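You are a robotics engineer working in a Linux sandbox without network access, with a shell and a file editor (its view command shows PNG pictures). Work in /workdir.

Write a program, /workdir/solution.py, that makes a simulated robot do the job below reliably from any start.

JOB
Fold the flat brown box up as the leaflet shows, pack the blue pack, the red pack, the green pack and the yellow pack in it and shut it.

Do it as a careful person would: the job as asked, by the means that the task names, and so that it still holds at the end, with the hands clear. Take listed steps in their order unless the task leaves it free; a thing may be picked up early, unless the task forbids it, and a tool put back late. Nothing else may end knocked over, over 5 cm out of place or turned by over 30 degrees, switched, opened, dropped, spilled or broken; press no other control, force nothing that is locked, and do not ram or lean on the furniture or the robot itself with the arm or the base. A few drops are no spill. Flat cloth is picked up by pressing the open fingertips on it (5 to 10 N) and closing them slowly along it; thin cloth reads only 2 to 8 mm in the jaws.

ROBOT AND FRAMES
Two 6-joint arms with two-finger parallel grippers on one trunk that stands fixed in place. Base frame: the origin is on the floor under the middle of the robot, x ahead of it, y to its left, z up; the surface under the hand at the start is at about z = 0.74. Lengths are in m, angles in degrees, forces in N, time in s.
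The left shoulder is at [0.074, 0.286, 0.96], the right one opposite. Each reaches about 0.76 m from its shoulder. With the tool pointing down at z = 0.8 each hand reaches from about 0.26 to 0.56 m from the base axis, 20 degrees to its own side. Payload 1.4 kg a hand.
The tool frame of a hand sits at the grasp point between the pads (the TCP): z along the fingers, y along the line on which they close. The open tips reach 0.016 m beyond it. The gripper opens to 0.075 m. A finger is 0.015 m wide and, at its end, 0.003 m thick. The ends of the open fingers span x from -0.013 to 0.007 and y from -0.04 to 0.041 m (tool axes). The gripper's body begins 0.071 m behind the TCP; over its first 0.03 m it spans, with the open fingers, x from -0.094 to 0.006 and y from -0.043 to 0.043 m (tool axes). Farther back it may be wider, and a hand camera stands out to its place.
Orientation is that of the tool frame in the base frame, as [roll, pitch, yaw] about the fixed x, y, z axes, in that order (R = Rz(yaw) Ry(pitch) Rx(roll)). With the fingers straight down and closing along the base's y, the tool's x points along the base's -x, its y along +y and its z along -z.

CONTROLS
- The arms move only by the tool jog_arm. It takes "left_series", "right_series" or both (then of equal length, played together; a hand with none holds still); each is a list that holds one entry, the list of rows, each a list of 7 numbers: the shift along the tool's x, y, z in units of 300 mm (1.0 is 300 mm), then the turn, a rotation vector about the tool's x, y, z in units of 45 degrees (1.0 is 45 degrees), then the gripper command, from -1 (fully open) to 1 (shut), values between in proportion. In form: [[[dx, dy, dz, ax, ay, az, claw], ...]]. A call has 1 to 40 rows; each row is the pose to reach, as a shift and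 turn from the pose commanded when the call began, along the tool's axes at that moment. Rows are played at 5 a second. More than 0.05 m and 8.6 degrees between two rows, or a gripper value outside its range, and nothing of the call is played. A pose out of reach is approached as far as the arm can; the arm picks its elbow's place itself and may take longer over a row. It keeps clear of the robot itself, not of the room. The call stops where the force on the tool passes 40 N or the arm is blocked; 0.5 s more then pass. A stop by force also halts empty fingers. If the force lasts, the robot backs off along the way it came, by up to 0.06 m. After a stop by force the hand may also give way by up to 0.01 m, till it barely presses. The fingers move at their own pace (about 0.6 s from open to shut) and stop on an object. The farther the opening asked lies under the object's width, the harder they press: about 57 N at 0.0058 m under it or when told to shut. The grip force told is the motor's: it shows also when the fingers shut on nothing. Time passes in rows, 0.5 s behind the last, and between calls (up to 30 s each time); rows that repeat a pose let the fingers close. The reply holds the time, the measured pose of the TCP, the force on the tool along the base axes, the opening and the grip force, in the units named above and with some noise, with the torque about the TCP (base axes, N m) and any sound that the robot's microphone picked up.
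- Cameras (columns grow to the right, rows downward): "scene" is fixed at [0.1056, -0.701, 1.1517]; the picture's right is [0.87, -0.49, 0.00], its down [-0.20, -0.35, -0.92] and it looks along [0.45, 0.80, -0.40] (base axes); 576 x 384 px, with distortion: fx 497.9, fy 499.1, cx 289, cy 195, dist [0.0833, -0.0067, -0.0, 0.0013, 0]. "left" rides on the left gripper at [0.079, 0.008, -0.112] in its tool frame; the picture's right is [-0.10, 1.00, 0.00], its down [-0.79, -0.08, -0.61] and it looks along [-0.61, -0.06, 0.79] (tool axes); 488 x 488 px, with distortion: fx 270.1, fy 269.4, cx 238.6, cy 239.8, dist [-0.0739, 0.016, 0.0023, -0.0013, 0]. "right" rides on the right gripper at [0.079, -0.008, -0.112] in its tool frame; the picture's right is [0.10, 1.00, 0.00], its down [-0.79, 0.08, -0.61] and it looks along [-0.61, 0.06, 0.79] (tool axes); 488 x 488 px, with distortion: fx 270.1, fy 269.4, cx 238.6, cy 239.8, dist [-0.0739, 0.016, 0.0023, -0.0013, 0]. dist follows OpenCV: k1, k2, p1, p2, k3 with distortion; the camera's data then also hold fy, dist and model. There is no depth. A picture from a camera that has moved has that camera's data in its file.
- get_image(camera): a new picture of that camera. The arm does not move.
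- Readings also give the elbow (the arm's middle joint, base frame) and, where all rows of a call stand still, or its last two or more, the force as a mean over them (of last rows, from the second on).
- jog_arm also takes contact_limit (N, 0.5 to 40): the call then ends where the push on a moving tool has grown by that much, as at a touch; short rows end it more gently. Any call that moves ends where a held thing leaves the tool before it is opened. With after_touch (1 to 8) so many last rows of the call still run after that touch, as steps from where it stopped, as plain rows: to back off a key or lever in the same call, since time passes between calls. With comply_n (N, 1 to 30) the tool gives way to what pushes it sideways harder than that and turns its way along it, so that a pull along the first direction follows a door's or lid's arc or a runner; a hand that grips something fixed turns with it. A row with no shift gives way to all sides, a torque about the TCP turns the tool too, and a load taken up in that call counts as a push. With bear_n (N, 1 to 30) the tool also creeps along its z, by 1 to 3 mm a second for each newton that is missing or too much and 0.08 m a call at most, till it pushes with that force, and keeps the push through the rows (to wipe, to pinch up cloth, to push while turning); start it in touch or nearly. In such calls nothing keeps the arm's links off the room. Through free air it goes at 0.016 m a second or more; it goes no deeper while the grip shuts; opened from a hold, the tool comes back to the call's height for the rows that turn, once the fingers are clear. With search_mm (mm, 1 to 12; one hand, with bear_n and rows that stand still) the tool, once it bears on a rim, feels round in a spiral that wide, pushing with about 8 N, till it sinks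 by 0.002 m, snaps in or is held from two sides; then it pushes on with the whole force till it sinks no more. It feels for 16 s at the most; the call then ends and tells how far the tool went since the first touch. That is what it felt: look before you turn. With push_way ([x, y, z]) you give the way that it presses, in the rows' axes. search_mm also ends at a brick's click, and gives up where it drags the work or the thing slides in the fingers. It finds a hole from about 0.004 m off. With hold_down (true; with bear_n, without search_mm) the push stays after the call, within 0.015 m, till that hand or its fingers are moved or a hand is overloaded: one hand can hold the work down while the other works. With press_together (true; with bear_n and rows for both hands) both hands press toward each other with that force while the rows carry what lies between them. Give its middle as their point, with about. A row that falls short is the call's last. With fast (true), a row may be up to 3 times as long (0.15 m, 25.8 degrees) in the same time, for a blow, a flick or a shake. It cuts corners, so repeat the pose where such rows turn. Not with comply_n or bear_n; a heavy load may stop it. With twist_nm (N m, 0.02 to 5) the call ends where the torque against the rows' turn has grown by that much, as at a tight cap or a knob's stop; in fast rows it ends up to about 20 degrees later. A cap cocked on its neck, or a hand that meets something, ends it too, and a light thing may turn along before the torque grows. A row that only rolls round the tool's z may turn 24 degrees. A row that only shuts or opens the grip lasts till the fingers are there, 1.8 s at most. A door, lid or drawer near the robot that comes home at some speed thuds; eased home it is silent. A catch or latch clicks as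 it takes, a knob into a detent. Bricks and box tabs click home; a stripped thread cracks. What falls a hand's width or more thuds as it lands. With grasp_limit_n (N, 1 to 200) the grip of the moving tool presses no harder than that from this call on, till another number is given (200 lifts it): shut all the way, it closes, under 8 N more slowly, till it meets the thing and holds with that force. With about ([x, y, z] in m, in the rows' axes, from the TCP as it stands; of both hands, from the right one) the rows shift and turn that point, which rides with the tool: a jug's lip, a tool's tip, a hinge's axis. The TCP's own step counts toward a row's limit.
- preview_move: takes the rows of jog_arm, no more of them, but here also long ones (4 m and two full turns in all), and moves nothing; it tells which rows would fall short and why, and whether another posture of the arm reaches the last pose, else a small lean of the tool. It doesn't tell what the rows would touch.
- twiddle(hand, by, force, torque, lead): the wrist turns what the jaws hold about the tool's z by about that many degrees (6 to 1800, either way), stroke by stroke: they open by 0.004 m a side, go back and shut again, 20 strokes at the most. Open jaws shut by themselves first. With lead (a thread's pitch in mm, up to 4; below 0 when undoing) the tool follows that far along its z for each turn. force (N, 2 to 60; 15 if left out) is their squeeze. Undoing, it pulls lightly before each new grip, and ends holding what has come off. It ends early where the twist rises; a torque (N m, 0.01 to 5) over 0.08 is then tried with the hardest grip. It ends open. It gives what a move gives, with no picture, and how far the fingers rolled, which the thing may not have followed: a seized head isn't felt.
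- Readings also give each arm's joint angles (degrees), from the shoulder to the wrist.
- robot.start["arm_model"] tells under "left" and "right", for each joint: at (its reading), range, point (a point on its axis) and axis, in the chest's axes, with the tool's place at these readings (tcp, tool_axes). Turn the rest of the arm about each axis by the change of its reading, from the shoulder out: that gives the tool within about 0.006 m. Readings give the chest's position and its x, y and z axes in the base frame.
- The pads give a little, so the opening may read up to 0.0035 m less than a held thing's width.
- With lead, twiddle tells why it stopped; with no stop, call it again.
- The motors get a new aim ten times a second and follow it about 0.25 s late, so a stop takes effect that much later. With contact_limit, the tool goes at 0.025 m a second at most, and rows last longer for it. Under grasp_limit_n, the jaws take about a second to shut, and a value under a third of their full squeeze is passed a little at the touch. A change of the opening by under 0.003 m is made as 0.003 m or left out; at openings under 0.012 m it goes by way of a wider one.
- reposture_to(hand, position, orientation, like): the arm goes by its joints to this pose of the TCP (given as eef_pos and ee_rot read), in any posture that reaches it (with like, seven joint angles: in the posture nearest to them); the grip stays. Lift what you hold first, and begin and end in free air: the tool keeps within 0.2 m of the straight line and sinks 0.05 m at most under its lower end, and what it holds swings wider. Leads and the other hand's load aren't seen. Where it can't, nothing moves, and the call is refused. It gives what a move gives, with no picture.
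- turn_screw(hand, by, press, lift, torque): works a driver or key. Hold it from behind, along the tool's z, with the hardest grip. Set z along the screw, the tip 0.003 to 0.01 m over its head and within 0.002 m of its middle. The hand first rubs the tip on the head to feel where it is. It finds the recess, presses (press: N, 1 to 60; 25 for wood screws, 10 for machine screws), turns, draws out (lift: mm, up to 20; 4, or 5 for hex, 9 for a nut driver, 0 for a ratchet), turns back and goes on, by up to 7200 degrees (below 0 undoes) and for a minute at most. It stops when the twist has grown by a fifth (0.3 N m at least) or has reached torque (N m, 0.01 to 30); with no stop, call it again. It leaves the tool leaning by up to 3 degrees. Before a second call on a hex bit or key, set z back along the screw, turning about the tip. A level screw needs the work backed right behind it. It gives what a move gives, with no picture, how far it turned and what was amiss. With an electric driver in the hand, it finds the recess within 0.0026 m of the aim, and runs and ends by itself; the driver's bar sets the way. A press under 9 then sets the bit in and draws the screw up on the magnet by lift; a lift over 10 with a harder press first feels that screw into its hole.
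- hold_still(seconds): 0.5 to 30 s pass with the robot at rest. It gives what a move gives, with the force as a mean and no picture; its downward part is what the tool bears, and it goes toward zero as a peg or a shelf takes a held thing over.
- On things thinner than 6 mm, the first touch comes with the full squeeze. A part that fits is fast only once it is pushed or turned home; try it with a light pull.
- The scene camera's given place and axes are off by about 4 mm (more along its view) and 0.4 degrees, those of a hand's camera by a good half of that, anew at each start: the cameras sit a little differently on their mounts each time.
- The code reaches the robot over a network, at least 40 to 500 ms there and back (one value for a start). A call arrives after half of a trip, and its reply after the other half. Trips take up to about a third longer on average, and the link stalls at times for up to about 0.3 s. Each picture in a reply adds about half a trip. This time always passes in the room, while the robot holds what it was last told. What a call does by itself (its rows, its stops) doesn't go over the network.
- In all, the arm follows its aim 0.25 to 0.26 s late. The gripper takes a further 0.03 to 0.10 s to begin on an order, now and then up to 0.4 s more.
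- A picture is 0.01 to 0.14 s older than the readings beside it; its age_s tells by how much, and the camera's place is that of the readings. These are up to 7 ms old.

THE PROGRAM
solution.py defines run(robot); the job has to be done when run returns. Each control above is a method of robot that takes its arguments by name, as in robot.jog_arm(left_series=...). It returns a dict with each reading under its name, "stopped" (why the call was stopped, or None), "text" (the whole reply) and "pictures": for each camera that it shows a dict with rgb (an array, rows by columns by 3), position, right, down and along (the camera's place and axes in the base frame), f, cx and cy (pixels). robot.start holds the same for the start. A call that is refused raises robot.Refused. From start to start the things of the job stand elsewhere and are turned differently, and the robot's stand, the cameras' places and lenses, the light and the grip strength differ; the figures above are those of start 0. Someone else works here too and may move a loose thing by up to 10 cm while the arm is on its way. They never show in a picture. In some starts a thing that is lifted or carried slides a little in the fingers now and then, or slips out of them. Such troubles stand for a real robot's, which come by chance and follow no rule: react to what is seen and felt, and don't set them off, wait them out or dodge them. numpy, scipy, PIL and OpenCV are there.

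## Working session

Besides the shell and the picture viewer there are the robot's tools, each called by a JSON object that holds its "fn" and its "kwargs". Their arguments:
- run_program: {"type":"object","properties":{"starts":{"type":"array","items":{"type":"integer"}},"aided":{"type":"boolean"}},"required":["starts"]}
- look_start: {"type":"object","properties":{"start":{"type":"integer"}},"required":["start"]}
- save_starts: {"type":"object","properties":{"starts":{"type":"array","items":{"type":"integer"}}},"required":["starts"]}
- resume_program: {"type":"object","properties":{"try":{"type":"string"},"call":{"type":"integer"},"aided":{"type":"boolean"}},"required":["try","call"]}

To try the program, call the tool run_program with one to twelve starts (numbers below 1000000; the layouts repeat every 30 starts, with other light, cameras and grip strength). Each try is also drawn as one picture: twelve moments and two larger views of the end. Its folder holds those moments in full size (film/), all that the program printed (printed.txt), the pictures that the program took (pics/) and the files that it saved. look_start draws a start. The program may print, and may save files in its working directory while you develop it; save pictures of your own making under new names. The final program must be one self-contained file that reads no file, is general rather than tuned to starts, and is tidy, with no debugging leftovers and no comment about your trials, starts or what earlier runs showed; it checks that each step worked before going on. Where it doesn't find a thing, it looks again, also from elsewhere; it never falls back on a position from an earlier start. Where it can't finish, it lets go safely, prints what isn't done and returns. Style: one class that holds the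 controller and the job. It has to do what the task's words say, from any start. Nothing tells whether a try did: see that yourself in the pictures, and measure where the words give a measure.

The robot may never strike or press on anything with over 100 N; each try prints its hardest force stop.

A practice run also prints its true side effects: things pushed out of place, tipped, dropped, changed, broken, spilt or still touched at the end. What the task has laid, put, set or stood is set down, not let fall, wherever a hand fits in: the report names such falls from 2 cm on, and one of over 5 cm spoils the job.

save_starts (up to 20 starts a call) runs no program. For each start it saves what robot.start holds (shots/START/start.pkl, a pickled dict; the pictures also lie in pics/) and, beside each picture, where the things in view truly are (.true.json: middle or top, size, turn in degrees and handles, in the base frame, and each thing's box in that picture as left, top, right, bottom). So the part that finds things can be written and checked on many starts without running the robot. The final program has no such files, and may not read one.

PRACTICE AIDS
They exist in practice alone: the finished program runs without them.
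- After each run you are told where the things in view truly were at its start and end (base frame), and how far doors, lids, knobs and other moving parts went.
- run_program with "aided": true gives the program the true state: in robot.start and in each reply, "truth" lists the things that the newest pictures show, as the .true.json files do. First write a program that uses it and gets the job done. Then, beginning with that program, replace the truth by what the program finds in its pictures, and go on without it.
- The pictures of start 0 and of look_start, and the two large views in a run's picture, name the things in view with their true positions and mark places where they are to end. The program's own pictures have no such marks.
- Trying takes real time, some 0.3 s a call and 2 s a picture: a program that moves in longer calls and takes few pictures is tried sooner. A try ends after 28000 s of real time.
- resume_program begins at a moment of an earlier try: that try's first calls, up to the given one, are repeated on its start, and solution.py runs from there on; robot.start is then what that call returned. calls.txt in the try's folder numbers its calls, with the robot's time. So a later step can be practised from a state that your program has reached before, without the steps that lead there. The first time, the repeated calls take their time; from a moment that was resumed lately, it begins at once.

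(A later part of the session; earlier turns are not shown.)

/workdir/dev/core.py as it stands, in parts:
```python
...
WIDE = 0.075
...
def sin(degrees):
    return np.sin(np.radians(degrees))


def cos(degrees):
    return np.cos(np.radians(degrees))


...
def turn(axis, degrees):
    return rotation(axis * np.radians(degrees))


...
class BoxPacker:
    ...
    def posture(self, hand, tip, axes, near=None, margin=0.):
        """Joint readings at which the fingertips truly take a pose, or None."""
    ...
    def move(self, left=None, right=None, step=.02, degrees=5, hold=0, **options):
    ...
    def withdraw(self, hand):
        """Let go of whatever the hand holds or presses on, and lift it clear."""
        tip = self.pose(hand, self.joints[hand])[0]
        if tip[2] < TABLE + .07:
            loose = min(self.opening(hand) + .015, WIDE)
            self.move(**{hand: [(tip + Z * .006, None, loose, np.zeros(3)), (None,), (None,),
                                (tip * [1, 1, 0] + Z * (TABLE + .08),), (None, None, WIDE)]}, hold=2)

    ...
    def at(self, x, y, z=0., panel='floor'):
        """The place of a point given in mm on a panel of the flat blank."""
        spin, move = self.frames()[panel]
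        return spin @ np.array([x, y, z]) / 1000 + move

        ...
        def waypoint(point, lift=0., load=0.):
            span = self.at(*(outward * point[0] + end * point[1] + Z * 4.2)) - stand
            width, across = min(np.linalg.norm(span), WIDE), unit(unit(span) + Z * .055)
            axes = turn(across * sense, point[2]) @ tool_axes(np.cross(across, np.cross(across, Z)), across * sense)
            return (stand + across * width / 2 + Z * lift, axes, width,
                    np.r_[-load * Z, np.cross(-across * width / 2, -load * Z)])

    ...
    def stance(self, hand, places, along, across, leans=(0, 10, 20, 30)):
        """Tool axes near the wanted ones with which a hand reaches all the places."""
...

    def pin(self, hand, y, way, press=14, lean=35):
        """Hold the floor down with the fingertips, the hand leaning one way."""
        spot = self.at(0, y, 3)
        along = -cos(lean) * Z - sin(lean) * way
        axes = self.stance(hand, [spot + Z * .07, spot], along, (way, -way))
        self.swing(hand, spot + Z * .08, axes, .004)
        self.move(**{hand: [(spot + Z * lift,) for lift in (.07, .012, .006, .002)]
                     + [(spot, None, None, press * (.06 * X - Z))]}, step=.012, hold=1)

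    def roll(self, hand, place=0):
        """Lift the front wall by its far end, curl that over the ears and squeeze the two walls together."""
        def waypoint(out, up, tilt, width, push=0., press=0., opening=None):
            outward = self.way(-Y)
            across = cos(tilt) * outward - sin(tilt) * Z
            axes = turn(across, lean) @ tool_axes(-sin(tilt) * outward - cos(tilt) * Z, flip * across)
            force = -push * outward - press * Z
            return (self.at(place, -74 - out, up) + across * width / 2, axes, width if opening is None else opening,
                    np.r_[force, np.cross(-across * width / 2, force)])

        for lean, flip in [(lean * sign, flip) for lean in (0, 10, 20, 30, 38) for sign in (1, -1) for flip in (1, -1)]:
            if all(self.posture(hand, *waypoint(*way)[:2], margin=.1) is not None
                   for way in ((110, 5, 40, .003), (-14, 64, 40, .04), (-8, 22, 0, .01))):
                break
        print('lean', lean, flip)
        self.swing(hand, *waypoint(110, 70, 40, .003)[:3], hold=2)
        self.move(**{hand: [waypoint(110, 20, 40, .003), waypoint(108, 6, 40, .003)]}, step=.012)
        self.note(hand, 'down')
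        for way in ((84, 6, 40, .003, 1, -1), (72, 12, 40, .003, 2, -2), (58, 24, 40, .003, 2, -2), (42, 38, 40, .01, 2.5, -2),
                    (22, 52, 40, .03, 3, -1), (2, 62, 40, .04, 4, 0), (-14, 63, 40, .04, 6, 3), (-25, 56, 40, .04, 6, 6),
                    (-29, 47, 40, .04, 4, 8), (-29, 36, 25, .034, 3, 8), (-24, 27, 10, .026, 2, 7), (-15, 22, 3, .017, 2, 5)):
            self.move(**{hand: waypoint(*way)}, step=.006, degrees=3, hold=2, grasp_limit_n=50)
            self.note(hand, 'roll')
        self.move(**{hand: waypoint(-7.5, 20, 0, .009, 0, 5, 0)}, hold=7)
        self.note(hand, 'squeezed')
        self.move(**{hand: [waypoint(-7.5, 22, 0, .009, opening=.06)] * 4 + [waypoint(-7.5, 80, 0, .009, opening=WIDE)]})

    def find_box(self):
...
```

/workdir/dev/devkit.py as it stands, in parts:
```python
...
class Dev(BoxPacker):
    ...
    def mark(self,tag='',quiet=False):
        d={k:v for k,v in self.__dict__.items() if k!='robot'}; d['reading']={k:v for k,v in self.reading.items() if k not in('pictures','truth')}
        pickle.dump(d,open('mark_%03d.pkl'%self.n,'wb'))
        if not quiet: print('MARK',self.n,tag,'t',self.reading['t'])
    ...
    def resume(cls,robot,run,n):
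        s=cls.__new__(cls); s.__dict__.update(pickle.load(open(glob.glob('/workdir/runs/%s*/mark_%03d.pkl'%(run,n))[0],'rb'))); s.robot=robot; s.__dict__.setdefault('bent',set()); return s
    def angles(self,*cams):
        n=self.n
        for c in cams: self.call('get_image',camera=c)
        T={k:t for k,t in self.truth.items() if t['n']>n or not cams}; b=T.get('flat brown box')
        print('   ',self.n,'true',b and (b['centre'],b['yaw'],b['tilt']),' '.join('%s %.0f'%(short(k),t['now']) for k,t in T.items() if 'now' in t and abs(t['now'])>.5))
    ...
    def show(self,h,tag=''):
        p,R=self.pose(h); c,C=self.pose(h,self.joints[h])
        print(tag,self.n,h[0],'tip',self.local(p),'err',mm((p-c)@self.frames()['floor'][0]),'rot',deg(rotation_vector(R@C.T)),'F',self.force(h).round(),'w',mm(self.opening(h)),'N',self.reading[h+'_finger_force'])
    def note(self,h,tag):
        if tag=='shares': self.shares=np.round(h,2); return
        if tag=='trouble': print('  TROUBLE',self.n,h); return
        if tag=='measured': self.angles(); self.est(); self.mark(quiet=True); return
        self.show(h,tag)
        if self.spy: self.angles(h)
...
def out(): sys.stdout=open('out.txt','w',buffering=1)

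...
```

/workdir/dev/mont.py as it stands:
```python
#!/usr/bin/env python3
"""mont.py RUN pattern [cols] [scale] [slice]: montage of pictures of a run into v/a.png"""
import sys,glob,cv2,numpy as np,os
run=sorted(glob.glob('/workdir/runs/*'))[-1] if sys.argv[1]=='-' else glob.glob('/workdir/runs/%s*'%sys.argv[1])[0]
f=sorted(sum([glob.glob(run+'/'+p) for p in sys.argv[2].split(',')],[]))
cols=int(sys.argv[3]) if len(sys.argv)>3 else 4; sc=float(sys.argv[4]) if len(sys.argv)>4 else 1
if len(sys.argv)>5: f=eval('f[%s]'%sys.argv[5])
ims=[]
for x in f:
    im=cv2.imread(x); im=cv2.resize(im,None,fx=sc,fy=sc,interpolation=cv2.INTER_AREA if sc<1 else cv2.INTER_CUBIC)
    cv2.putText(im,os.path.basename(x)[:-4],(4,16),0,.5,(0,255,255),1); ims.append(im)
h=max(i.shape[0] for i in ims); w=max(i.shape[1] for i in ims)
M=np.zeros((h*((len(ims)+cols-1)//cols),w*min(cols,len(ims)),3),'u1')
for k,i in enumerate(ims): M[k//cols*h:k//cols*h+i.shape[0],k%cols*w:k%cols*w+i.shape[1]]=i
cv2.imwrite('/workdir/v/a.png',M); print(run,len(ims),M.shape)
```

```bash
cd /workdir; ./o | cut -c1-220
```

```text
#### /workdir/runs/042_start14
gripped 200 l tip [-103.8    1.1   16.4] err [0. 0. 0.] rot [0. 0. 0.] F [-0. -0.  1.] w 15.0 N 0.1
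    201 true ([0.4, 0.264, 0.742], -1.0, 0) LBE 81 IW 19 WT 6 LFE 82 LS 83 RFE 77 RS 82
slid 202 l tip [-88.7 -74.9  19.4] err [0. 0. 0.] rot [0. 0. 0.] F [ 0.  1. -0.] w 2.3 N 32.2
    203 true ([0.406, 0.19, 0.743], 0.0, 1) LBE 81 IW 19 WT 6 LFE 82 LS 89 RFE 77 RS 82
    206 true ([0.406, 0.19, 0.742], 0.0, 0) LBE 81 IW 19 WT 6 LFE 82 LS 84 RFE 77 RS 82 RBE 79
    est [0.81 0.77] [0.4022 0.1918] -0.4 WT 6 IW 21 LS 85 LFE 83 LBE 80 RS 83 RFE 79 RBE 77
MARK 206 brought t 381.7
pin 208 l tip [-0.6 43.2  0. ] err [-0.6  3.2 -3. ] rot [ 0.9 -0.2  0.1] F [-3.  2. 26.] w 2.9 N 0.0
MARK 208 pinned t 389.1
lean 20 -1
down 210 r tip [  -3.7 -185.6    2.4] err [0. 0. 0.] rot [0. 0. 0.] F [-1. -2.  1.] w 3.8 N 0.1
    211 true ([0.407, 0.19, 0.741], -1.0, 0) LBE 81 IW 19 WT 6 LFE 82 LS 84 RS 83 RBE 79
roll 212 r tip [   2.4 -164.3    7.1] err [ 2.4 -5.1  2.1] rot [ 0.1 -0.1 -0.4] F [-2. -5.  2.] w 3.6 N 0.1
    213 true ([0.407, 0.19, 0.741], -1.0, 0) LBE 81 IW 22 WT 7 LFE 82 LS 84 RFE 77 RS 83 RBE 79
roll 214 r tip [   5.5 -144.2   18. ] err [5.5 3.  7. ] rot [ 1.3 -0.9  0. ] F [-1. -4.  0.] w 3.6 N 0.0
    215 true ([0.407, 0.19, 0.741], -1.0, 0) LBE 81 IW 35 WT 14 LFE 82 FW 6 LS 84 RFE 77 RS 83 RBE 79
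roll 216 r tip [   5.3 -138.9   22.5] err [ 5.3 -5.7 -0.6] rot [-0.1 -0.3 -0.7] F [-1. -6. -0.] w 3.4 N 0.1
    217 true ([0.407, 0.19, 0.741], -1.0, 0) LBE 81 IW 37 WT 15 LFE 82 FW 10 LS 84 RFE 77 RS 83 RBE 79
roll 218 r tip [   5.  -137.9   25.6] err [  5.  -18.1  -9.2] rot [-2.4  0.9 -1.7] F [-1. -8. -1.] w 9.9 N 0.1
    219 true ([0.407, 0.19, 0.741], -1.0, 0) LBE 81 IW 36 WT 16 LFE 82 FW 15 LS 84 RFE 77 RS 83 RBE 79
roll 220 r tip [   5.  -104.2   53.5] err [ 5.   3.3 11.2] rot [ 0.9 -1.1 -0.5] F [-1. -4.  1.] w 29.6 N 0.0
    221 true ([0.407, 0.19, 0.741], -1.0, 0) LBE 81 IW 30 WT 13 LFE 85 FW 66 LS 82 RFE 85 RS 83 RBE 79
roll 222 r tip [  4.5 -82.6  60.8] err [ 4.5  8.7 11.6] rot [ 2.5 -1.5  0.2] F [-1. -3.  1.] w 39.5 N 0.0
    223 true ([0.407, 0.19, 0.741], -1.0, 0) LBE 81 IW 29 WT 13 LFE 88 FW 83 LS 82 RFE 88 RS 83 RBE 79
roll 224 r tip [  2.4 -67.8  57.2] err [2.4 7.6 7.1] rot [ 1.8 -1.   0.1] F [-1. -4.  2.] w 39.5 N 0.0
    225 true ([0.407, 0.19, 0.741], -1.0, 0) LBE 81 IW 35 WT 16 LFE 92 FW 91 LS 82 RFE 92 RS 83 RBE 79
roll 226 r tip [  1.9 -60.9  47.3] err [1.9 3.4 4.1] rot [ 1.3 -0.7  0.2] F [-2. -6.  6.] w 39.9 N 0.5
    227 true ([0.407, 0.19, 0.741], -1.0, 0) LBE 81 IW 44 WT 26 LFE 106 FW 92 LS 81 RFE 110 RS 82 RBE 79
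roll 228 r tip [  2.6 -61.1  40.9] err [ 2.6 -0.8  6.8] rot [ 0.4 -0.1  0.1] F [-3. -8. 12.] w 40.7 N 5.1
    229 true ([0.407, 0.19, 0.741], -1.0, 0) LBE 81 IW 55 WT 26 LFE 112 FW 93 LS 81 RFE 118 RS 82 RBE 79
  call 230 stopped in row 6 (right hand): the held thing left the tool; the commanded pose is now the measured one ['stopped in row 6 (right hand): the held thing left the tool; the commanded pose is now the measured one
roll 231 r tip [  3.2 -61.3  41. ] err [ 3.2 -0.9 12.2] rot [1.4 0.  0.2] F [-3. -9. 14.] w 33.8 N 1.2
    232 true ([0.407, 0.19, 0.741], -1.0, 0) LBE 81 IW 59 WT 34 LFE 112 FW 93 LS 82 RFE 114 RS 82 RBE 78
roll 233 r tip [  3.8 -60.8  45.4] err [ 3.8  2.  20.6] rot [ 1.6 -0.6  0.6] F [-4. -8. 15.] w 28.3 N 13.0
    234 true ([0.407, 0.19, 0.741], -1.0, 0) LBE 81 IW 73 WT 25 LFE 110 FW 92 LS 83 RFE 112 RS 83 RBE 78
roll 235 r tip [  5.3 -61.6  49. ] err [ 5.3  5.9 27.5] rot [ 2.2 -1.5  0.7] F [-4. -7. 13.] w 18.4 N 9.3
    236 true ([0.408, 0.193, 0.741], 0.0, 0) LBE 81 IW 75 WT 26 LFE 110 FW 92 LS 84 RFE 110 RS 84 RBE 79
squeezed 237 r tip [  8.  -63.4  53.7] err [ 8.   7.6 33.7] rot [ 2.3 -2.4  0.8] F [-3. -4. 15.] w 0.0 N 35.6
    238 true ([0.409, 0.196, 0.741], 0.0, 0) LBE 81 IW 57 WT 28 LFE 99 FW 91 LS 84 RFE 100 RS 84 RBE 81
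    240 true ([0.409, 0.196, 0.741], -1.0, 0) LBE 81 IW 54 WT 22 LFE 88 FW 84 LS 84 RFE 89 RS 84 RBE 81
    242 true ([0.409, 0.197, 0.741], -1.0, 0) LBE 81 IW 55 WT 22 LFE 88 FW 81 LS 84 RFE 88 RS 83 RBE 79
MARK 242 rolled t 425.6
```

```bash
cd /workdir; ls runs/042_start14/pics | head -60 | tr '\n' ' '; python3 dev/mont.py - 'pics/*right.png' 4 0.8 4:16
```

```text
235_scene.json 235_scene.png 239_left.json 239_left.png 241_left.json 241_left.png 243_left.json 243_left.png 244_scene.json 244_scene.png 249_right.json 249_right.png 251_right.json 251_right.png 253_right.json 253_right.png 255_right.json 255_right.png 257_right.json 257_right.png 260_right.json 260_right.png 262_right.json 262_right.png 264_right.json 264_right.png 266_right.json 266_right.png 268_right.json 268_right.png 271_right.json 271_right.png 273_right.json 273_right.png 275_right.json 275_right.png 277_right.json 277_right.png 279_right.json 279_right.png 282_left.json 282_left.png /workdir/runs/042_start14 11 (1170, 1560, 3)
```

View /workdir/v/a.png

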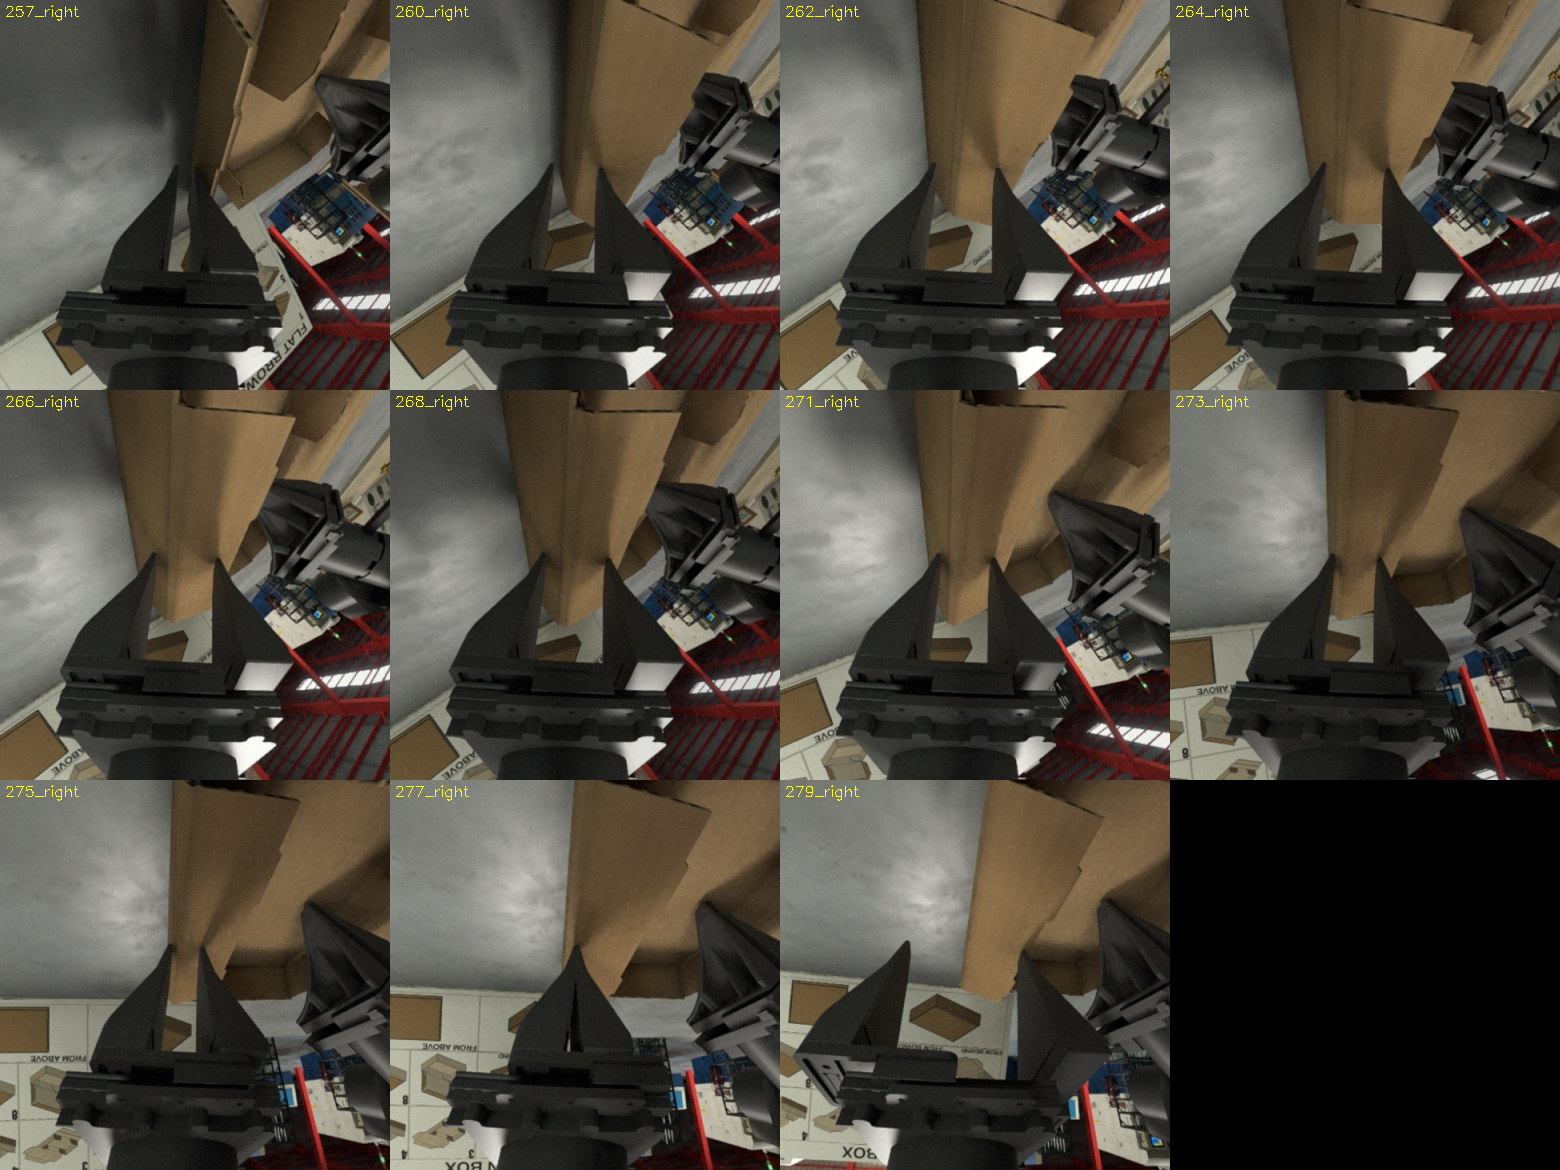

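View /workdir/runs/042_start14/film.png

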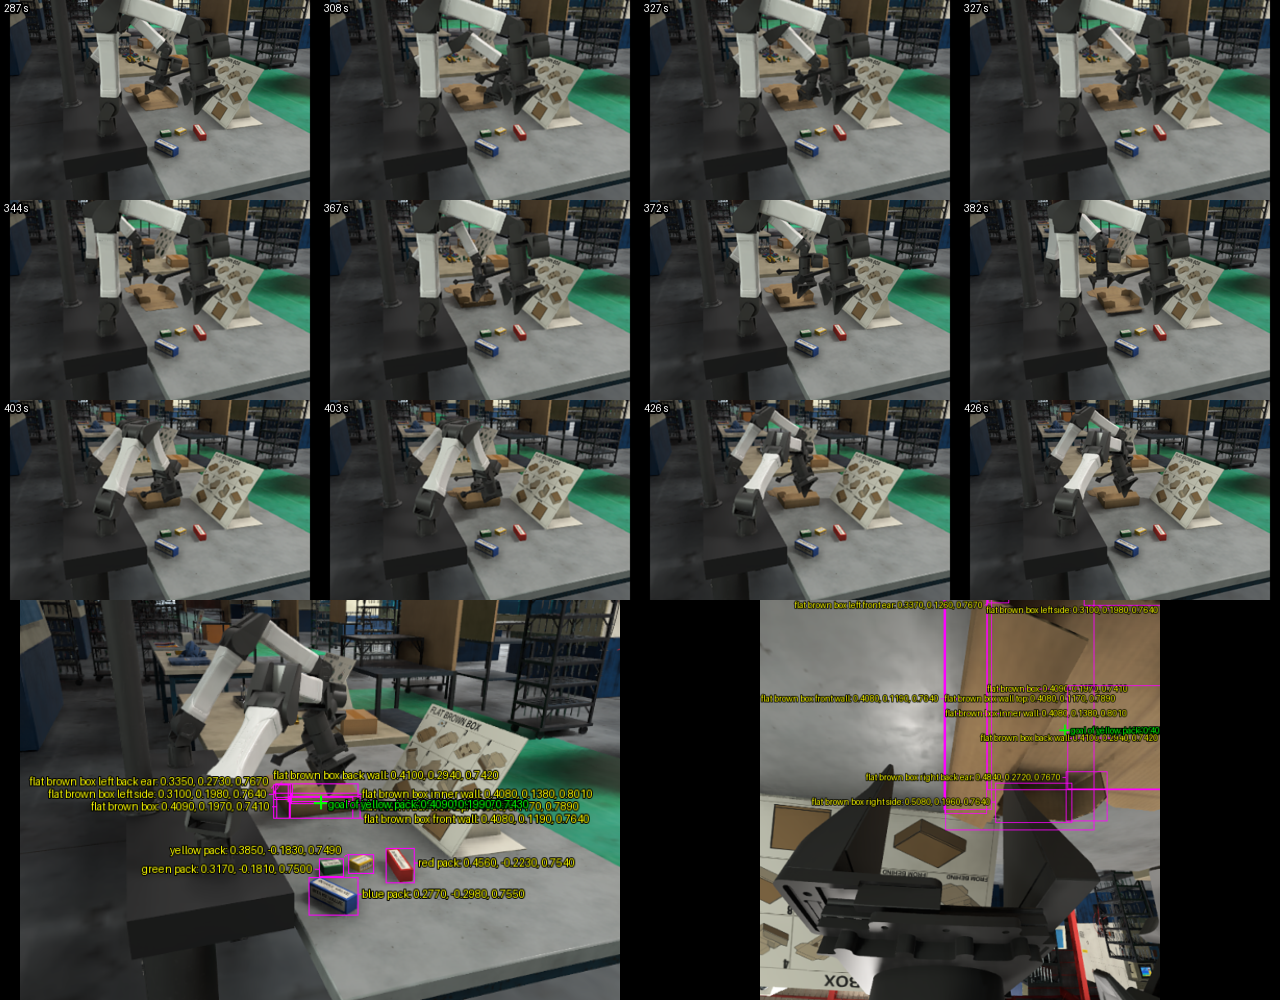

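```bash
cd /workdir; python3 - <<'E'
s=open('dev/core.py').read()
a=s.index("        for way in ((84, 6, 40, .003"); b=s.index("            self.move(**{hand: waypoint(*way)}, step=.006, degrees=3")
new='''        self.move(**{hand: [waypoint(*way) for way in ((85, 7, 40, .003, 1, -1), (78, 15, 40, .003, 2, -2), (69, 28, 40, .003, 2.5, -2),
                    (58, 41, 40, .01, 2.5, -2), (42, 53, 40, .03, 2.5, -1), (22, 60, 36, .046, 2.5, 0))]}, step=.006)
        self.note(hand, 'lifted')
        for way in ((2, 64, 32, .05, 2.5, 0), (-12, 65, 30, .05, 3, 3), (-22, 60, 30, .05, 2, 8), (-29, 51, 30, .046, 1, 10),
                    (-31, 41, 24, .04, 0, 11), (-27, 31, 12, .031, 0, 9), (-18, 23, 3, .021, 1, 6)):
'''
s=s[:a]+new+s[b:]
s=s.replace('''        self.move(**{hand: [waypoint(-7.5, 22, 0, .009, opening=.06)] * 4 + [waypoint(-7.5, 80, 0, .009, opening=WIDE)]})
''','''        self.mark('squeezed')
        self.move(**{hand: [waypoint(-7.5, 22, 0, .009, opening=.06)] * 4 + [waypoint(-7.5, 80, 0, .009, opening=WIDE)]})
''')
open('dev/core.py','w').write(s)
E
cat > solution.py <<'E'
import sys; sys.path.insert(0,'/workdir/dev')
from devkit import *
def run(robot):
    out(); b=Dev.resume(robot,'042_start14',208)
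    b.roll('right'); b.angles('right')
    b.withdraw('left'); b.angles('left'); b.mark('rolled')
E
cat runs/042_start14/calls.txt | sed -n '205,212p' | cut -c1-150
```

```text
205 381.7 s get_image
206 381.9 s get_image
207 385.1 s jog_arm
208 389.1 s jog_arm
209 392.3 s jog_arm
210 394.1 s jog_arm
211 394.1 s get_image
212 396.1 s jog_arm
```

{"fn": "resume_program", "kwargs": {"try": "042_start14", "call": 208, "aided": true}}

```text
start 14: the program ran to its end; ended at 422 s after 27 calls; force stops 0; side effects: none; picture: runs/043_start14/film.png
truly, at the start (base frame, m): flat brown box middle [0.405, 0.094, 0.741], turned -2.0 degrees; blue pack middle [0.277, -0.298, 0.755], turned -61.0 degrees; flat brown box inside top [0.405, 0.095, 0.743], turned -2.0 degrees; red pack middle [0.456, -0.223, 0.754], turned 81.0 degrees; green pack middle [0.317, -0.181, 0.75], turned 179.0 degrees; yellow pack middle [0.385, -0.183, 0.749], turned 22.0 degrees; flat brown box left side middle [0.285, 0.097, 0.741], turned to 0.0 degrees (shut 90.0, open 0.0); flat brown box left front ear middle [0.282, -0.002, 0.741], turned to -0.0 degrees (shut 90.0, open 0.0); flat brown box left back ear middle [0.289, 0.194, 0.741], turned to 0.0 degrees (shut 90.0, open 0.0); flat brown box front wall middle [0.402, -0.003, 0.741], turned to -0.0 degrees (shut 90.0, open 0.0); flat brown box wall top middle [0.401, -0.029, 0.741], turned to -0.0 degrees (shut 90.0, open 0.0); flat brown box inner wall middle [0.4, -0.054, 0.741], turned to 0.0 degrees (shut 90.0, open 0.0); flat brown box back wall middle [0.408, 0.19, 0.741], turned to -0.0 degrees (shut 90.0, open 0.0); flat brown box left lid wing middle [0.302, 0.288, 0.741], turned to 0.0 degrees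 (shut 90.0, open 0.0); flat brown box right side middle [0.524, 0.09, 0.741], turned to 0.0 degrees (shut 90.0, open 0.0); flat brown box right front ear middle [0.52, -0.009, 0.741], turned to -0.0 degrees (shut 90.0, open 0.0)
truly, at the end (base frame, m): flat brown box middle [0.406, 0.19, 0.742], turned -1.0 degrees; blue pack middle [0.277, -0.298, 0.755], turned -61.0 degrees; flat brown box inside top [0.406, 0.191, 0.743], turned -1.0 degrees; red pack middle [0.456, -0.223, 0.754], turned 81.0 degrees; green pack middle [0.317, -0.181, 0.75], turned 179.0 degrees; yellow pack middle [0.385, -0.183, 0.749], turned 22.0 degrees; flat brown box inner wall middle [0.405, 0.104, 0.796], turned to 68.6 degrees (shut 90.0, open 0.0); flat brown box wall top middle [0.404, 0.087, 0.78], turned to 26.2 degrees (shut 90.0, open 0.0); flat brown box front wall middle [0.404, 0.101, 0.759], turned to 51.1 degrees (shut 90.0, open 0.0); flat brown box left front ear middle [0.334, 0.116, 0.767], turned to 82.5 degrees (shut 90.0, open 0.0); flat brown box right front ear middle [0.476, 0.113, 0.768], turned to 80.7 degrees (shut 90.0, open 0.0); flat brown box left side middle [0.307, 0.191, 0.764], turned to 83.4 degrees (shut 90.0, open 0.0); flat brown box right side middle [0.505, 0.188, 0.764], turned to 81.7 degrees (shut 90.0, open 0.0); flat brown box right back ear middle [0.482, 0.265, 0.767], turned to 77.2 degrees (shut 90.0, open 0.0); flat brown box left back ear middle [0.333, 0.265, 0.767], turned to 81.0 degrees (shut 90.0, open 0.0); flat brown box back wall middle [0.407, 0.286, 0.742], turned to 0.0 degrees (shut 90.0, open 0.0)
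truly, parts that move: flat brown box left side turns from 90 (shut) to 0 (open) degrees: 0 at the start, 0 to 88.9 on the way, 83.4 at the end; flat brown box left front ear turns from 90 (shut) to 0 (open) degrees: -0 at the start, -0 to 94.6 on the way, 82.5 at the end; flat brown box left back ear turns from 90 (shut) to 0 (open) degrees: 0 at the start, 0 to 81 on the way, 81 at the end; flat brown box front wall turns from 90 (shut) to 0 (open) degrees: -0 at the start, -0 to 91.1 on the way, 51.1 at the end; flat brown box wall top turns from 90 (shut) to 0 (open) degrees: -0 at the start, -0 to 56.7 on the way, 26.2 at the end; flat brown box inner wall turns from 90 (shut) to 0 (open) degrees: 0 at the start, 0 to 122.5 on the way, 68.6 at the end; flat brown box back wall turns from 90 (shut) to 0 (open) degrees: -0 at the start, -0.1 to -0 on the way, 0 at the end; flat brown box left lid wing turns from 90 (shut) to 0 (open) degrees: 0 at the start, 0 to 0.1 on the way, 0.1 at the end
```

```bash
cd /workdir; ./o | cut -c1-220
```

```text
#### /workdir/runs/043_start14
lean 20 -1
down 210 r tip [  -3.7 -186.4    2. ] err [0. 0. 0.] rot [0. 0. 0.] F [-1. -1.  0.] w 3.8 N 0.1
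    211 true ([0.407, 0.19, 0.741], -1.0, 0) LBE 81 IW 19 WT 6 LFE 82 LS 84 RS 83 RBE 79
lifted 212 r tip [   5.5 -108.1   57.8] err [ 5.5  6.5 11.4] rot [ 2.4 -1.3  0.4] F [-1. -3.  2.] w 46.4 N 0.1
    213 true ([0.407, 0.19, 0.741], -1.0, 0) LBE 81 IW 33 WT 14 LFE 84 FW 65 LS 82 RFE 85 RS 83 RBE 79
roll 214 r tip [  5.5 -91.1  60.1] err [5.5 6.1 9.4] rot [ 2.2 -1.3 -0.1] F [-1. -3.  1.] w 50.2 N 0.0
    215 true ([0.407, 0.19, 0.741], -1.0, 0) LBE 81 IW 30 WT 12 LFE 88 FW 82 LS 82 RFE 88 RS 83 RBE 79
roll 216 r tip [  4.9 -79.8  57.6] err [4.9 3.9 5.1] rot [ 1.4 -0.8 -0.2] F [-1. -3.  2.] w 50.3 N 0.3
    217 true ([0.407, 0.19, 0.741], -1.0, 0) LBE 81 IW 32 WT 14 LFE 91 FW 91 LS 82 RFE 91 RS 83 RBE 79
roll 218 r tip [  4.9 -74.2  47.2] err [ 4.9 -0.6 -0.3] rot [ 0.5 -0.6 -0.7] F [-0. -2.  7.] w 50.5 N 1.2
    219 true ([0.407, 0.19, 0.741], -1.0, 0) LBE 81 IW 48 WT 22 LFE 92 FW 91 LS 82 RFE 92 RS 83 RBE 79
roll 220 r tip [  4.1 -70.9  32.1] err [ 4.1 -6.  -7.4] rot [-0.8 -0.2 -0.9] F [-0. -3.  8.] w 45.8 N 1.6
    221 true ([0.407, 0.19, 0.741], -1.0, 0) LBE 81 IW 70 WT 37 LFE 94 FW 91 LS 82 RFE 96 RS 83 RBE 79
roll 222 r tip [  3.4 -67.3  27. ] err [ 3.4 -6.1 -5.8] rot [-1.   0.2 -0.7] F [-0. -2. 10.] w 40.3 N 1.8
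    223 true ([0.407, 0.19, 0.741], -1.0, 0) LBE 81 IW 85 WT 36 LFE 93 FW 91 LS 83 RFE 93 RS 83 RBE 79
  call 224 stopped in row 4 (right hand): the held thing left the tool; the commanded pose is now the measured one ['stopped in row 4 (right hand): the held thing left the tool; the commanded pose is now the measured one
roll 225 r tip [  4.  -64.5  24.5] err [ 4.  -2.4 -3.3] rot [ 0.3 -0.5 -0.1] F [-1. -2.  9.] w 29.6 N 2.6
    226 true ([0.407, 0.19, 0.741], -1.0, 0) LBE 81 IW 102 WT 35 LFE 92 FW 91 LS 84 RFE 92 RS 84 RBE 79
  call 227 stopped in row 6 (right hand): the held thing left the tool; the commanded pose is now the measured one ['stopped in row 6 (right hand): the held thing left the tool; the commanded pose is now the measured one
roll 228 r tip [  4. -67.  22.] err [ 4.  -0.5 -0.5] rot [ 0.  -0.8  0.1] F [-1. -4.  6.] w 20.3 N 4.6
    229 true ([0.407, 0.189, 0.741], -1.0, 0) LBE 81 IW 116 WT 40 LFE 90 FW 90 LS 86 RFE 90 RS 86 RBE 79
squeezed 230 r tip [  3.8 -73.2  20.7] err [ 3.8 -2.2  0.7] rot [-0.6 -0.7 -0.1] F [-1. -3.  5.] w 8.2 N 41.8
    231 true ([0.407, 0.19, 0.742], 0.0, 0) LBE 81 IW 122 WT 57 LFE 90 FW 91 LS 88 RFE 90 RS 88 RBE 79
MARK 231 squeezed t 415.1
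    233 true ([0.406, 0.189, 0.742], -1.0, 0) LBE 81 IW 69 WT 26 LFE 82 FW 52 LS 83 RFE 81 RS 82 RBE 79
    235 true ([0.406, 0.19, 0.742], -1.0, 0) LBE 81 IW 69 WT 26 LFE 82 FW 51 LS 83 RFE 81 RS 82 RBE 77
MARK 235 rolled t 421.8
```

```bash
cd /workdir; python3 - <<'E'
s=open('dev/core.py').read()
s=s.replace('''    def pin(self, hand, y, way, press=14, lean=35):
        """Hold the floor down with the fingertips, the hand leaning one way."""
        spot = self.at(0, y, 3)
        along = -cos(lean) * Z - sin(lean) * way
        axes = self.stance(hand, [spot + Z * .07, spot], along, (way, -way))''','''    def pin(self, hand, x, y, way, press=14, lean=35):
        """Hold the floor down with the fingertips, the hand leaning one way."""
        spot = self.at(x, y, 3)
        along = -cos(lean) * Z - sin(lean) * way
        axes = self.stance(hand, [spot + Z * .07, spot], along, (way, -way))
        print('pin camera side', axes[:, 0])''')
s=s.replace('''        self.mark('squeezed')
        self.move(**{hand: [waypoint(-7.5, 22, 0, .009, opening=.06)] * 4 + [waypoint(-7.5, 80, 0, .009, opening=WIDE)]})
''','''        self.mark('squeezed')
''')
open('dev/core.py','w').write(s)
E
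cat > solution.py <<'E'
import sys; sys.path.insert(0,'/workdir/dev')
from devkit import *
def run(robot):
    out(); b=Dev.resume(robot,'042_start14',206); b.spy=False
    b.pin('left',-50,15,b.way(Y),22); b.show('left','pin')
    b.roll('right',-50); b.angles('right'); b.spy=True
    b.withdraw('left')
    spot=b.at(78,-68,52)
    axes=b.stance('left',[spot+Z*.05,spot],turn(b.way(X),-8)@-Z,(b.way(X),-b.way(X))); print(axes)
    b.move(left=[(b.at(50,15,110),),(spot+Z*.05,axes,.003)],hold=2); b.mark('over'); b.angles('left','scene')
    b.move(left=[(spot+Z*.01,),(spot,)],step=.005,hold=1); b.note('left','touch')
    for f in (6,12,18,24,30,35):
        b.move(left=(spot,None,None,f*(.06*X-Z)),hold=4); b.note('left','press')
    b.move(left=(spot,None,None,np.zeros(3)),hold=2); b.note('left','off')
    b.withdraw('left'); b.withdraw('right'); b.angles('left','right')
E
```

```text
(no output)
```

{"fn": "resume_program", "kwargs": {"try": "042_start14", "call": 206, "aided": true}}

```text
start 14: the program crashed; ended at 418 s after 16 calls; force stops 0; side effects: kit box front is still touched; kit box inner is still touched; picture: runs/044_start14/film.png
truly, at the start (base frame, m): flat brown box middle [0.405, 0.094, 0.741], turned -2.0 degrees; blue pack middle [0.277, -0.298, 0.755], turned -61.0 degrees; flat brown box inside top [0.405, 0.095, 0.743], turned -2.0 degrees; red pack middle [0.456, -0.223, 0.754], turned 81.0 degrees; green pack middle [0.317, -0.181, 0.75], turned 179.0 degrees; yellow pack middle [0.385, -0.183, 0.749], turned 22.0 degrees; flat brown box left side middle [0.285, 0.097, 0.741], turned to 0.0 degrees (shut 90.0, open 0.0); flat brown box left front ear middle [0.282, -0.002, 0.741], turned to -0.0 degrees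 (shut 90.0, open 0.0); flat brown box left back ear middle [0.289, 0.194, 0.741], turned to 0.0 degrees (shut 90.0, open 0.0); flat brown box front wall middle [0.402, -0.003, 0.741], turned to -0.0 degrees (shut 90.0, open 0.0); flat brown box wall top middle [0.401, -0.029, 0.741], turned to -0.0 degrees (shut 90.0, open 0.0); flat brown box inner wall middle [0.4, -0.054, 0.741], turned to 0.0 degrees (shut 90.0, open 0.0); flat brown box back wall middle [0.408, 0.19, 0.741], turned to -0.0 degrees (shut 90.0, open 0.0); flat brown box left lid wing middle [0.302, 0.288, 0.741], turned to 0.0 degrees (shut 90.0, open 0.0); flat brown box right side middle [0.524, 0.09, 0.741], turned to 0.0 degrees (shut 90.0, open 0.0); flat brown box right front ear middle [0.52, -0.009, 0.741], turned to -0.0 degrees (shut 90.0, open 0.0)
truly, at the end (base frame, m): flat brown box middle [0.406, 0.19, 0.742], turned -1.0 degrees; blue pack middle [0.277, -0.298, 0.755], turned -61.0 degrees; flat brown box inside top [0.406, 0.192, 0.744], turned -1.0 degrees; red pack middle [0.456, -0.223, 0.754], turned 81.0 degrees; green pack middle [0.317, -0.181, 0.75], turned 179.0 degrees; yellow pack middle [0.385, -0.183, 0.749], turned 22.0 degrees; flat brown box left front ear middle [0.337, 0.12, 0.765], turned to 90.0 degrees (shut 90.0, open 0.0); flat brown box wall top middle [0.406, 0.119, 0.789], turned to 54.0 degrees (shut 90.0, open 0.0); flat brown box inner wall middle [0.406, 0.122, 0.768], turned to 123.3 degrees (shut 90.0, open 0.0); flat brown box front wall middle [0.406, 0.116, 0.764], turned to 90.7 degrees (shut 90.0, open 0.0); flat brown box left side middle [0.309, 0.191, 0.765], turned to 87.5 degrees (shut 90.0, open 0.0); flat brown box right back ear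 middle [0.48, 0.265, 0.766], turned to 78.7 degrees (shut 90.0, open 0.0); flat brown box right side middle [0.504, 0.189, 0.765], turned to 87.5 degrees (shut 90.0, open 0.0); flat brown box right front ear middle [0.474, 0.118, 0.765], turned to 90.0 degrees (shut 90.0, open 0.0); flat brown box left back ear middle [0.335, 0.265, 0.766], turned to 81.0 degrees (shut 90.0, open 0.0); flat brown box back wall middle [0.407, 0.287, 0.743], turned to -0.7 degrees (shut 90.0, open 0.0)
truly, parts that move: flat brown box left side turns from 90 (shut) to 0 (open) degrees: 0 at the start, 0 to 88.9 on the way, 87.5 at the end; flat brown box left front ear turns from 90 (shut) to 0 (open) degrees: -0 at the start, -0 to 97.7 on the way, 90 at the end; flat brown box left back ear turns from 90 (shut) to 0 (open) degrees: 0 at the start, 0 to 81 on the way, 81 at the end; flat brown box front wall turns from 90 (shut) to 0 (open) degrees: -0 at the start, -0 to 91.4 on the way, 90.7 at the end; flat brown box wall top turns from 90 (shut) to 0 (open) degrees: -0 at the start, -0 to 54 on the way, 54 at the end; flat brown box inner wall turns from 90 (shut) to 0 (open) degrees: 0 at the start, 0 to 124.9 on the way, 123.3 at the end; flat brown box back wall turns from 90 (shut) to 0 (open) degrees: -0 at the start, -0.7 to -0 on the way, -0.7 at the end; flat brown box left lid wing turns from 90 (shut) to 0 (open) degrees: 0 at the start, 0 to 0.1 on the way, 0.1 at the end
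Traceback (most recent call last):
  File "solution.py", line 10, in run
    b.move(left=[(b.at(50,15,110),),(spot+Z*.05,axes,.003)],hold=2); b.mark('over'); b.angles('left','scene')
    ~~~~~~^^^^^^^^^^^^^^^^^^^^^^^^^^^^^^^^^^^^^^^^^^^^^^^^^^^^^^^^^
  File "/workdir/dev/core.py", line 272, in move
    return self.play({hand: self.plan(hand, way, counts) for hand, way in ways.items()}, hold, **options)
           ~~~~~~~~~^^^^^^^^^^^^^^^^^^^^^^^^^^^^^^^^^^^^^^^^^^^^^^^^^^^^^^^^^^^^^^^^^^^^^^^^^^^^^^^^^^^^^
  File "/workdir/dev/core.py", line 294, in play
    raise Trouble('a move was cut short: %s' % (reply['stopped'] or 'out of reach'))
core.Trouble: a move was cut short: out of reach
```

```bash
cd /workdir; ./o | cut -c1-220
```

```text
#### /workdir/runs/044_start14
pin camera side [-1.      0.0067 -0.    ]
pin 208 l tip [-51.8  15.7   1.4] err [-1.8  0.7 -1.6] rot [0.2 0.3 0.2] F [-0.  4. 24.] w 3.0 N 0.1
lean 10 -1
down 210 r tip [ -53.4 -187.2    2.3] err [0. 0. 0.] rot [0. 0. 0.] F [-1. -1.  0.] w 3.8 N 0.0
lifted 211 r tip [ -45.5 -109.9   56. ] err [4.5 4.7 9.5] rot [ 2.3 -1.   0.2] F [-2. -4.  2.] w 45.4 N 0.0
roll 212 r tip [-45.4 -91.9  59.2] err [4.6 5.3 8.4] rot [ 2.  -0.9 -0. ] F [-1. -3.  1.] w 50.3 N 0.0
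roll 213 r tip [-45.6 -79.3  56.7] err [4.4 4.4 4.2] rot [ 1.2 -0.8 -0.3] F [-1. -3.  2.] w 50.3 N 0.0
roll 214 r tip [-45.4 -73.6  47.1] err [ 4.6  0.  -0.4] rot [ 0.3 -0.6 -0.5] F [-0. -3.  7.] w 50.5 N 1.4
roll 215 r tip [-46.4 -71.2  38.9] err [ 3.6 -6.3 -0.6] rot [-0.3  0.1 -0.7] F [-2. -5. 12.] w 46.0 N 1.4
roll 216 r tip [-46.1 -70.2  35.9] err [ 3.9 -8.9  3. ] rot [-0.8  0.5 -0.4] F [-1. -5. 14.] w 40.1 N 1.1
roll 217 r tip [-45.4 -63.   34.4] err [ 4.6 -0.8  6.6] rot [ 0.8 -0.2  0.1] F [-1. -3. 11.] w 31.2 N 1.0
roll 218 r tip [-45.4 -65.2  32.4] err [ 4.6  1.3 10. ] rot [ 1.2  0.1 -0.3] F [-1. -5. 10.] w 23.8 N 23.1
squeezed 219 r tip [-45.2 -70.4  31.6] err [ 4.8  0.6 11.6] rot [ 1.  -0.5 -0.7] F [-1. -4.  8.] w 12.0 N 42.4
MARK 219 squeezed t 411.1
    220 true ([0.406, 0.19, 0.741], 0.0, 0) LBE 81 IW 124 WT 38 LFE 90 FW 90 LS 87 RFE 90 RS 87 RBE 79
[[ 0.0067  1.     -0.0009]
 [ 0.9902 -0.0067 -0.1392]
 [-0.1392  0.     -0.9903]]
  call 222 None ['left hand out of reach, approached as far as the arm can: row 8 (row 8: the arm would meet the other arm; short by 0.007 m and 6.0 degrees)']
    b.move(left=[(b.at(50,15,110),),(spot+Z*.05,axes,.003)],hold=2); b.mark('over'); b.angles('left','scene')
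    ~~~~~~^^^^^^^^^^^^^^^^^^^^^^^^^^^^^^^^^^^^^^^^^^^^^^^^^^^^^^^^^
  File "/workdir/dev/core.py", line 272, in move
    return self.play({hand: self.plan(hand, way, counts) for hand, way in ways.items()}, hold, **options)
           ~~~~~~~~~^^^^^^^^^^^^^^^^^^^^^^^^^^^^^^^^^^^^^^^^^^^^^^^^^^^^^^^^^^^^^^^^^^^^^^^^^^^^^^^^^^^^^
  File "/workdir/dev/core.py", line 294, in play
    raise Trouble('a move was cut short: %s' % (reply['stopped'] or 'out of reach'))
core.Trouble: a move was cut short: out of reach
```

```bash
cd /workdir; python3 - <<'E'
s=open('dev/core.py').read()
a=s.index("        self.move(**{hand: [waypoint(*way) for way in ((85, 7"); b=s.index("        self.note(hand, 'squeezed')")
new='''        self.move(**{hand: [waypoint(*way) for way in (
            (85, 7, 40, .003, 1, -1), (78, 15, 40, .003, 2, -2), (69, 28, 40, .003, 2.5, -2), (58, 42, 40, .01, 2.5, -2),
            (42, 56, 40, .03, 2.5, -1), (22, 66, 36, .05, 2, 0), (0, 71, 32, .056, 2, 0))]}, step=.006)
        self.note(hand, 'lifted')
        for way in ((-16, 72, 30, .056, 2.5, 2), (-27, 64, 30, .056, 1.5, 5), (-33, 52, 28, .052, 0, 7),
                    (-32, 40, 22, .044, -1, 8), (-27, 29, 12, .034, -1, 7), (-18, 21, 3, .022, 0, 6)):
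            self.move(**{hand: waypoint(*way)}, step=.006, degrees=3, hold=2, grasp_limit_n=50)
            self.note(hand, 'roll')
        self.move(**{hand: waypoint(-7.5, 18, 0, .009, 0, 5, 0)}, hold=7, grasp_limit_n=40)
'''
s=s[:a]+new+s[b:]
s=s.replace("for lean in (0, 10, 20, 30, 38) for sign in (1, -1) for flip in (1, -1)]:\n            if all(self.posture(hand, *waypoint(*way)[:2], margin=.1) is not None\n                   for way in ((110","for lean in (25, 32) for sign in (1, -1) for flip in (1, -1)]:\n            if all(self.posture(hand, *waypoint(*way)[:2], margin=.1) is not None\n                   for way in ((110")
open('dev/core.py','w').write(s)
E
sed -i "s/b.spy=False/b.spy=True/; s/'left',-50,15/'left',-56,15/; s/roll('right',-50)/roll('right',-60)/" solution.py
```

```text
(no output)
```

{"fn": "resume_program", "kwargs": {"try": "042_start14", "call": 206, "aided": true}}

```text
start 14: the program ran to its end; ended at 445 s after 46 calls; force stops 0; side effects: none; picture: runs/045_start14/film.png
truly, at the start (base frame, m): flat brown box middle [0.405, 0.094, 0.741], turned -2.0 degrees; blue pack middle [0.277, -0.298, 0.755], turned -61.0 degrees; flat brown box inside top [0.405, 0.095, 0.743], turned -2.0 degrees; red pack middle [0.456, -0.223, 0.754], turned 81.0 degrees; green pack middle [0.317, -0.181, 0.75], turned 179.0 degrees; yellow pack middle [0.385, -0.183, 0.749], turned 22.0 degrees; flat brown box left side middle [0.285, 0.097, 0.741], turned to 0.0 degrees (shut 90.0, open 0.0); flat brown box left front ear middle [0.282, -0.002, 0.741], turned to -0.0 degrees (shut 90.0, open 0.0); flat brown box left back ear middle [0.289, 0.194, 0.741], turned to 0.0 degrees (shut 90.0, open 0.0); flat brown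 box front wall middle [0.402, -0.003, 0.741], turned to -0.0 degrees (shut 90.0, open 0.0); flat brown box wall top middle [0.401, -0.029, 0.741], turned to -0.0 degrees (shut 90.0, open 0.0); flat brown box inner wall middle [0.4, -0.054, 0.741], turned to 0.0 degrees (shut 90.0, open 0.0); flat brown box back wall middle [0.408, 0.19, 0.741], turned to -0.0 degrees (shut 90.0, open 0.0); flat brown box left lid wing middle [0.302, 0.288, 0.741], turned to 0.0 degrees (shut 90.0, open 0.0); flat brown box right side middle [0.524, 0.09, 0.741], turned to 0.0 degrees (shut 90.0, open 0.0); flat brown box right front ear middle [0.52, -0.009, 0.741], turned to -0.0 degrees (shut 90.0, open 0.0)
truly, at the end (base frame, m): flat brown box middle [0.404, 0.187, 0.742], turned 0.0 degrees; blue pack middle [0.277, -0.298, 0.755], turned -61.0 degrees; flat brown box inside top [0.404, 0.189, 0.743], turned 0.0 degrees; red pack middle [0.456, -0.223, 0.754], turned 81.0 degrees; green pack middle [0.317, -0.181, 0.75], turned 179.0 degrees; yellow pack middle [0.385, -0.183, 0.749], turned 22.0 degrees; flat brown box left front ear middle [0.333, 0.113, 0.767], turned to 82.5 degrees (shut 90.0, open 0.0); flat brown box right front ear middle [0.476, 0.112, 0.768], turned to 81.1 degrees (shut 90.0, open 0.0); flat brown box inner wall middle [0.404, 0.105, 0.792], turned to 75.6 degrees (shut 90.0, open 0.0); flat brown box right side middle [0.504, 0.187, 0.764], turned to 81.7 degrees (shut 90.0, open 0.0); flat brown box wall top middle [0.404, 0.085, 0.781], turned to 29.4 degrees (shut 90.0, open 0.0); flat brown box left side middle [0.305, 0.187, 0.764], turned to 83.5 degrees (shut 90.0, open 0.0); flat brown box front wall middle [0.404, 0.099, 0.759], turned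 to 52.3 degrees (shut 90.0, open 0.0); flat brown box right back ear middle [0.479, 0.262, 0.767], turned to 78.7 degrees (shut 90.0, open 0.0); flat brown box left back ear middle [0.33, 0.264, 0.767], turned to 74.9 degrees (shut 90.0, open 0.0); flat brown box back wall middle [0.404, 0.284, 0.742], turned to 0.0 degrees (shut 90.0, open 0.0)
truly, parts that move: flat brown box left side turns from 90 (shut) to 0 (open) degrees: 0 at the start, 0 to 88.5 on the way, 83.5 at the end; flat brown box left front ear turns from 90 (shut) to 0 (open) degrees: -0 at the start, -0 to 107.8 on the way, 82.5 at the end; flat brown box left back ear turns from 90 (shut) to 0 (open) degrees: 0 at the start, 0 to 81 on the way, 74.9 at the end; flat brown box front wall turns from 90 (shut) to 0 (open) degrees: -0 at the start, -0 to 92.6 on the way, 52.3 at the end; flat brown box wall top turns from 90 (shut) to 0 (open) degrees: -0 at the start, -0 to 55.3 on the way, 29.4 at the end; flat brown box inner wall turns from 90 (shut) to 0 (open) degrees: 0 at the start, 0 to 126.6 on the way, 75.6 at the end; flat brown box back wall turns from 90 (shut) to 0 (open) degrees: -0 at the start, -0.1 to -0 on the way, 0 at the end; flat brown box left lid wing turns from 90 (shut) to 0 (open) degrees: 0 at the start, 0 to 0.1 on the way, 0.1 at the end
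```

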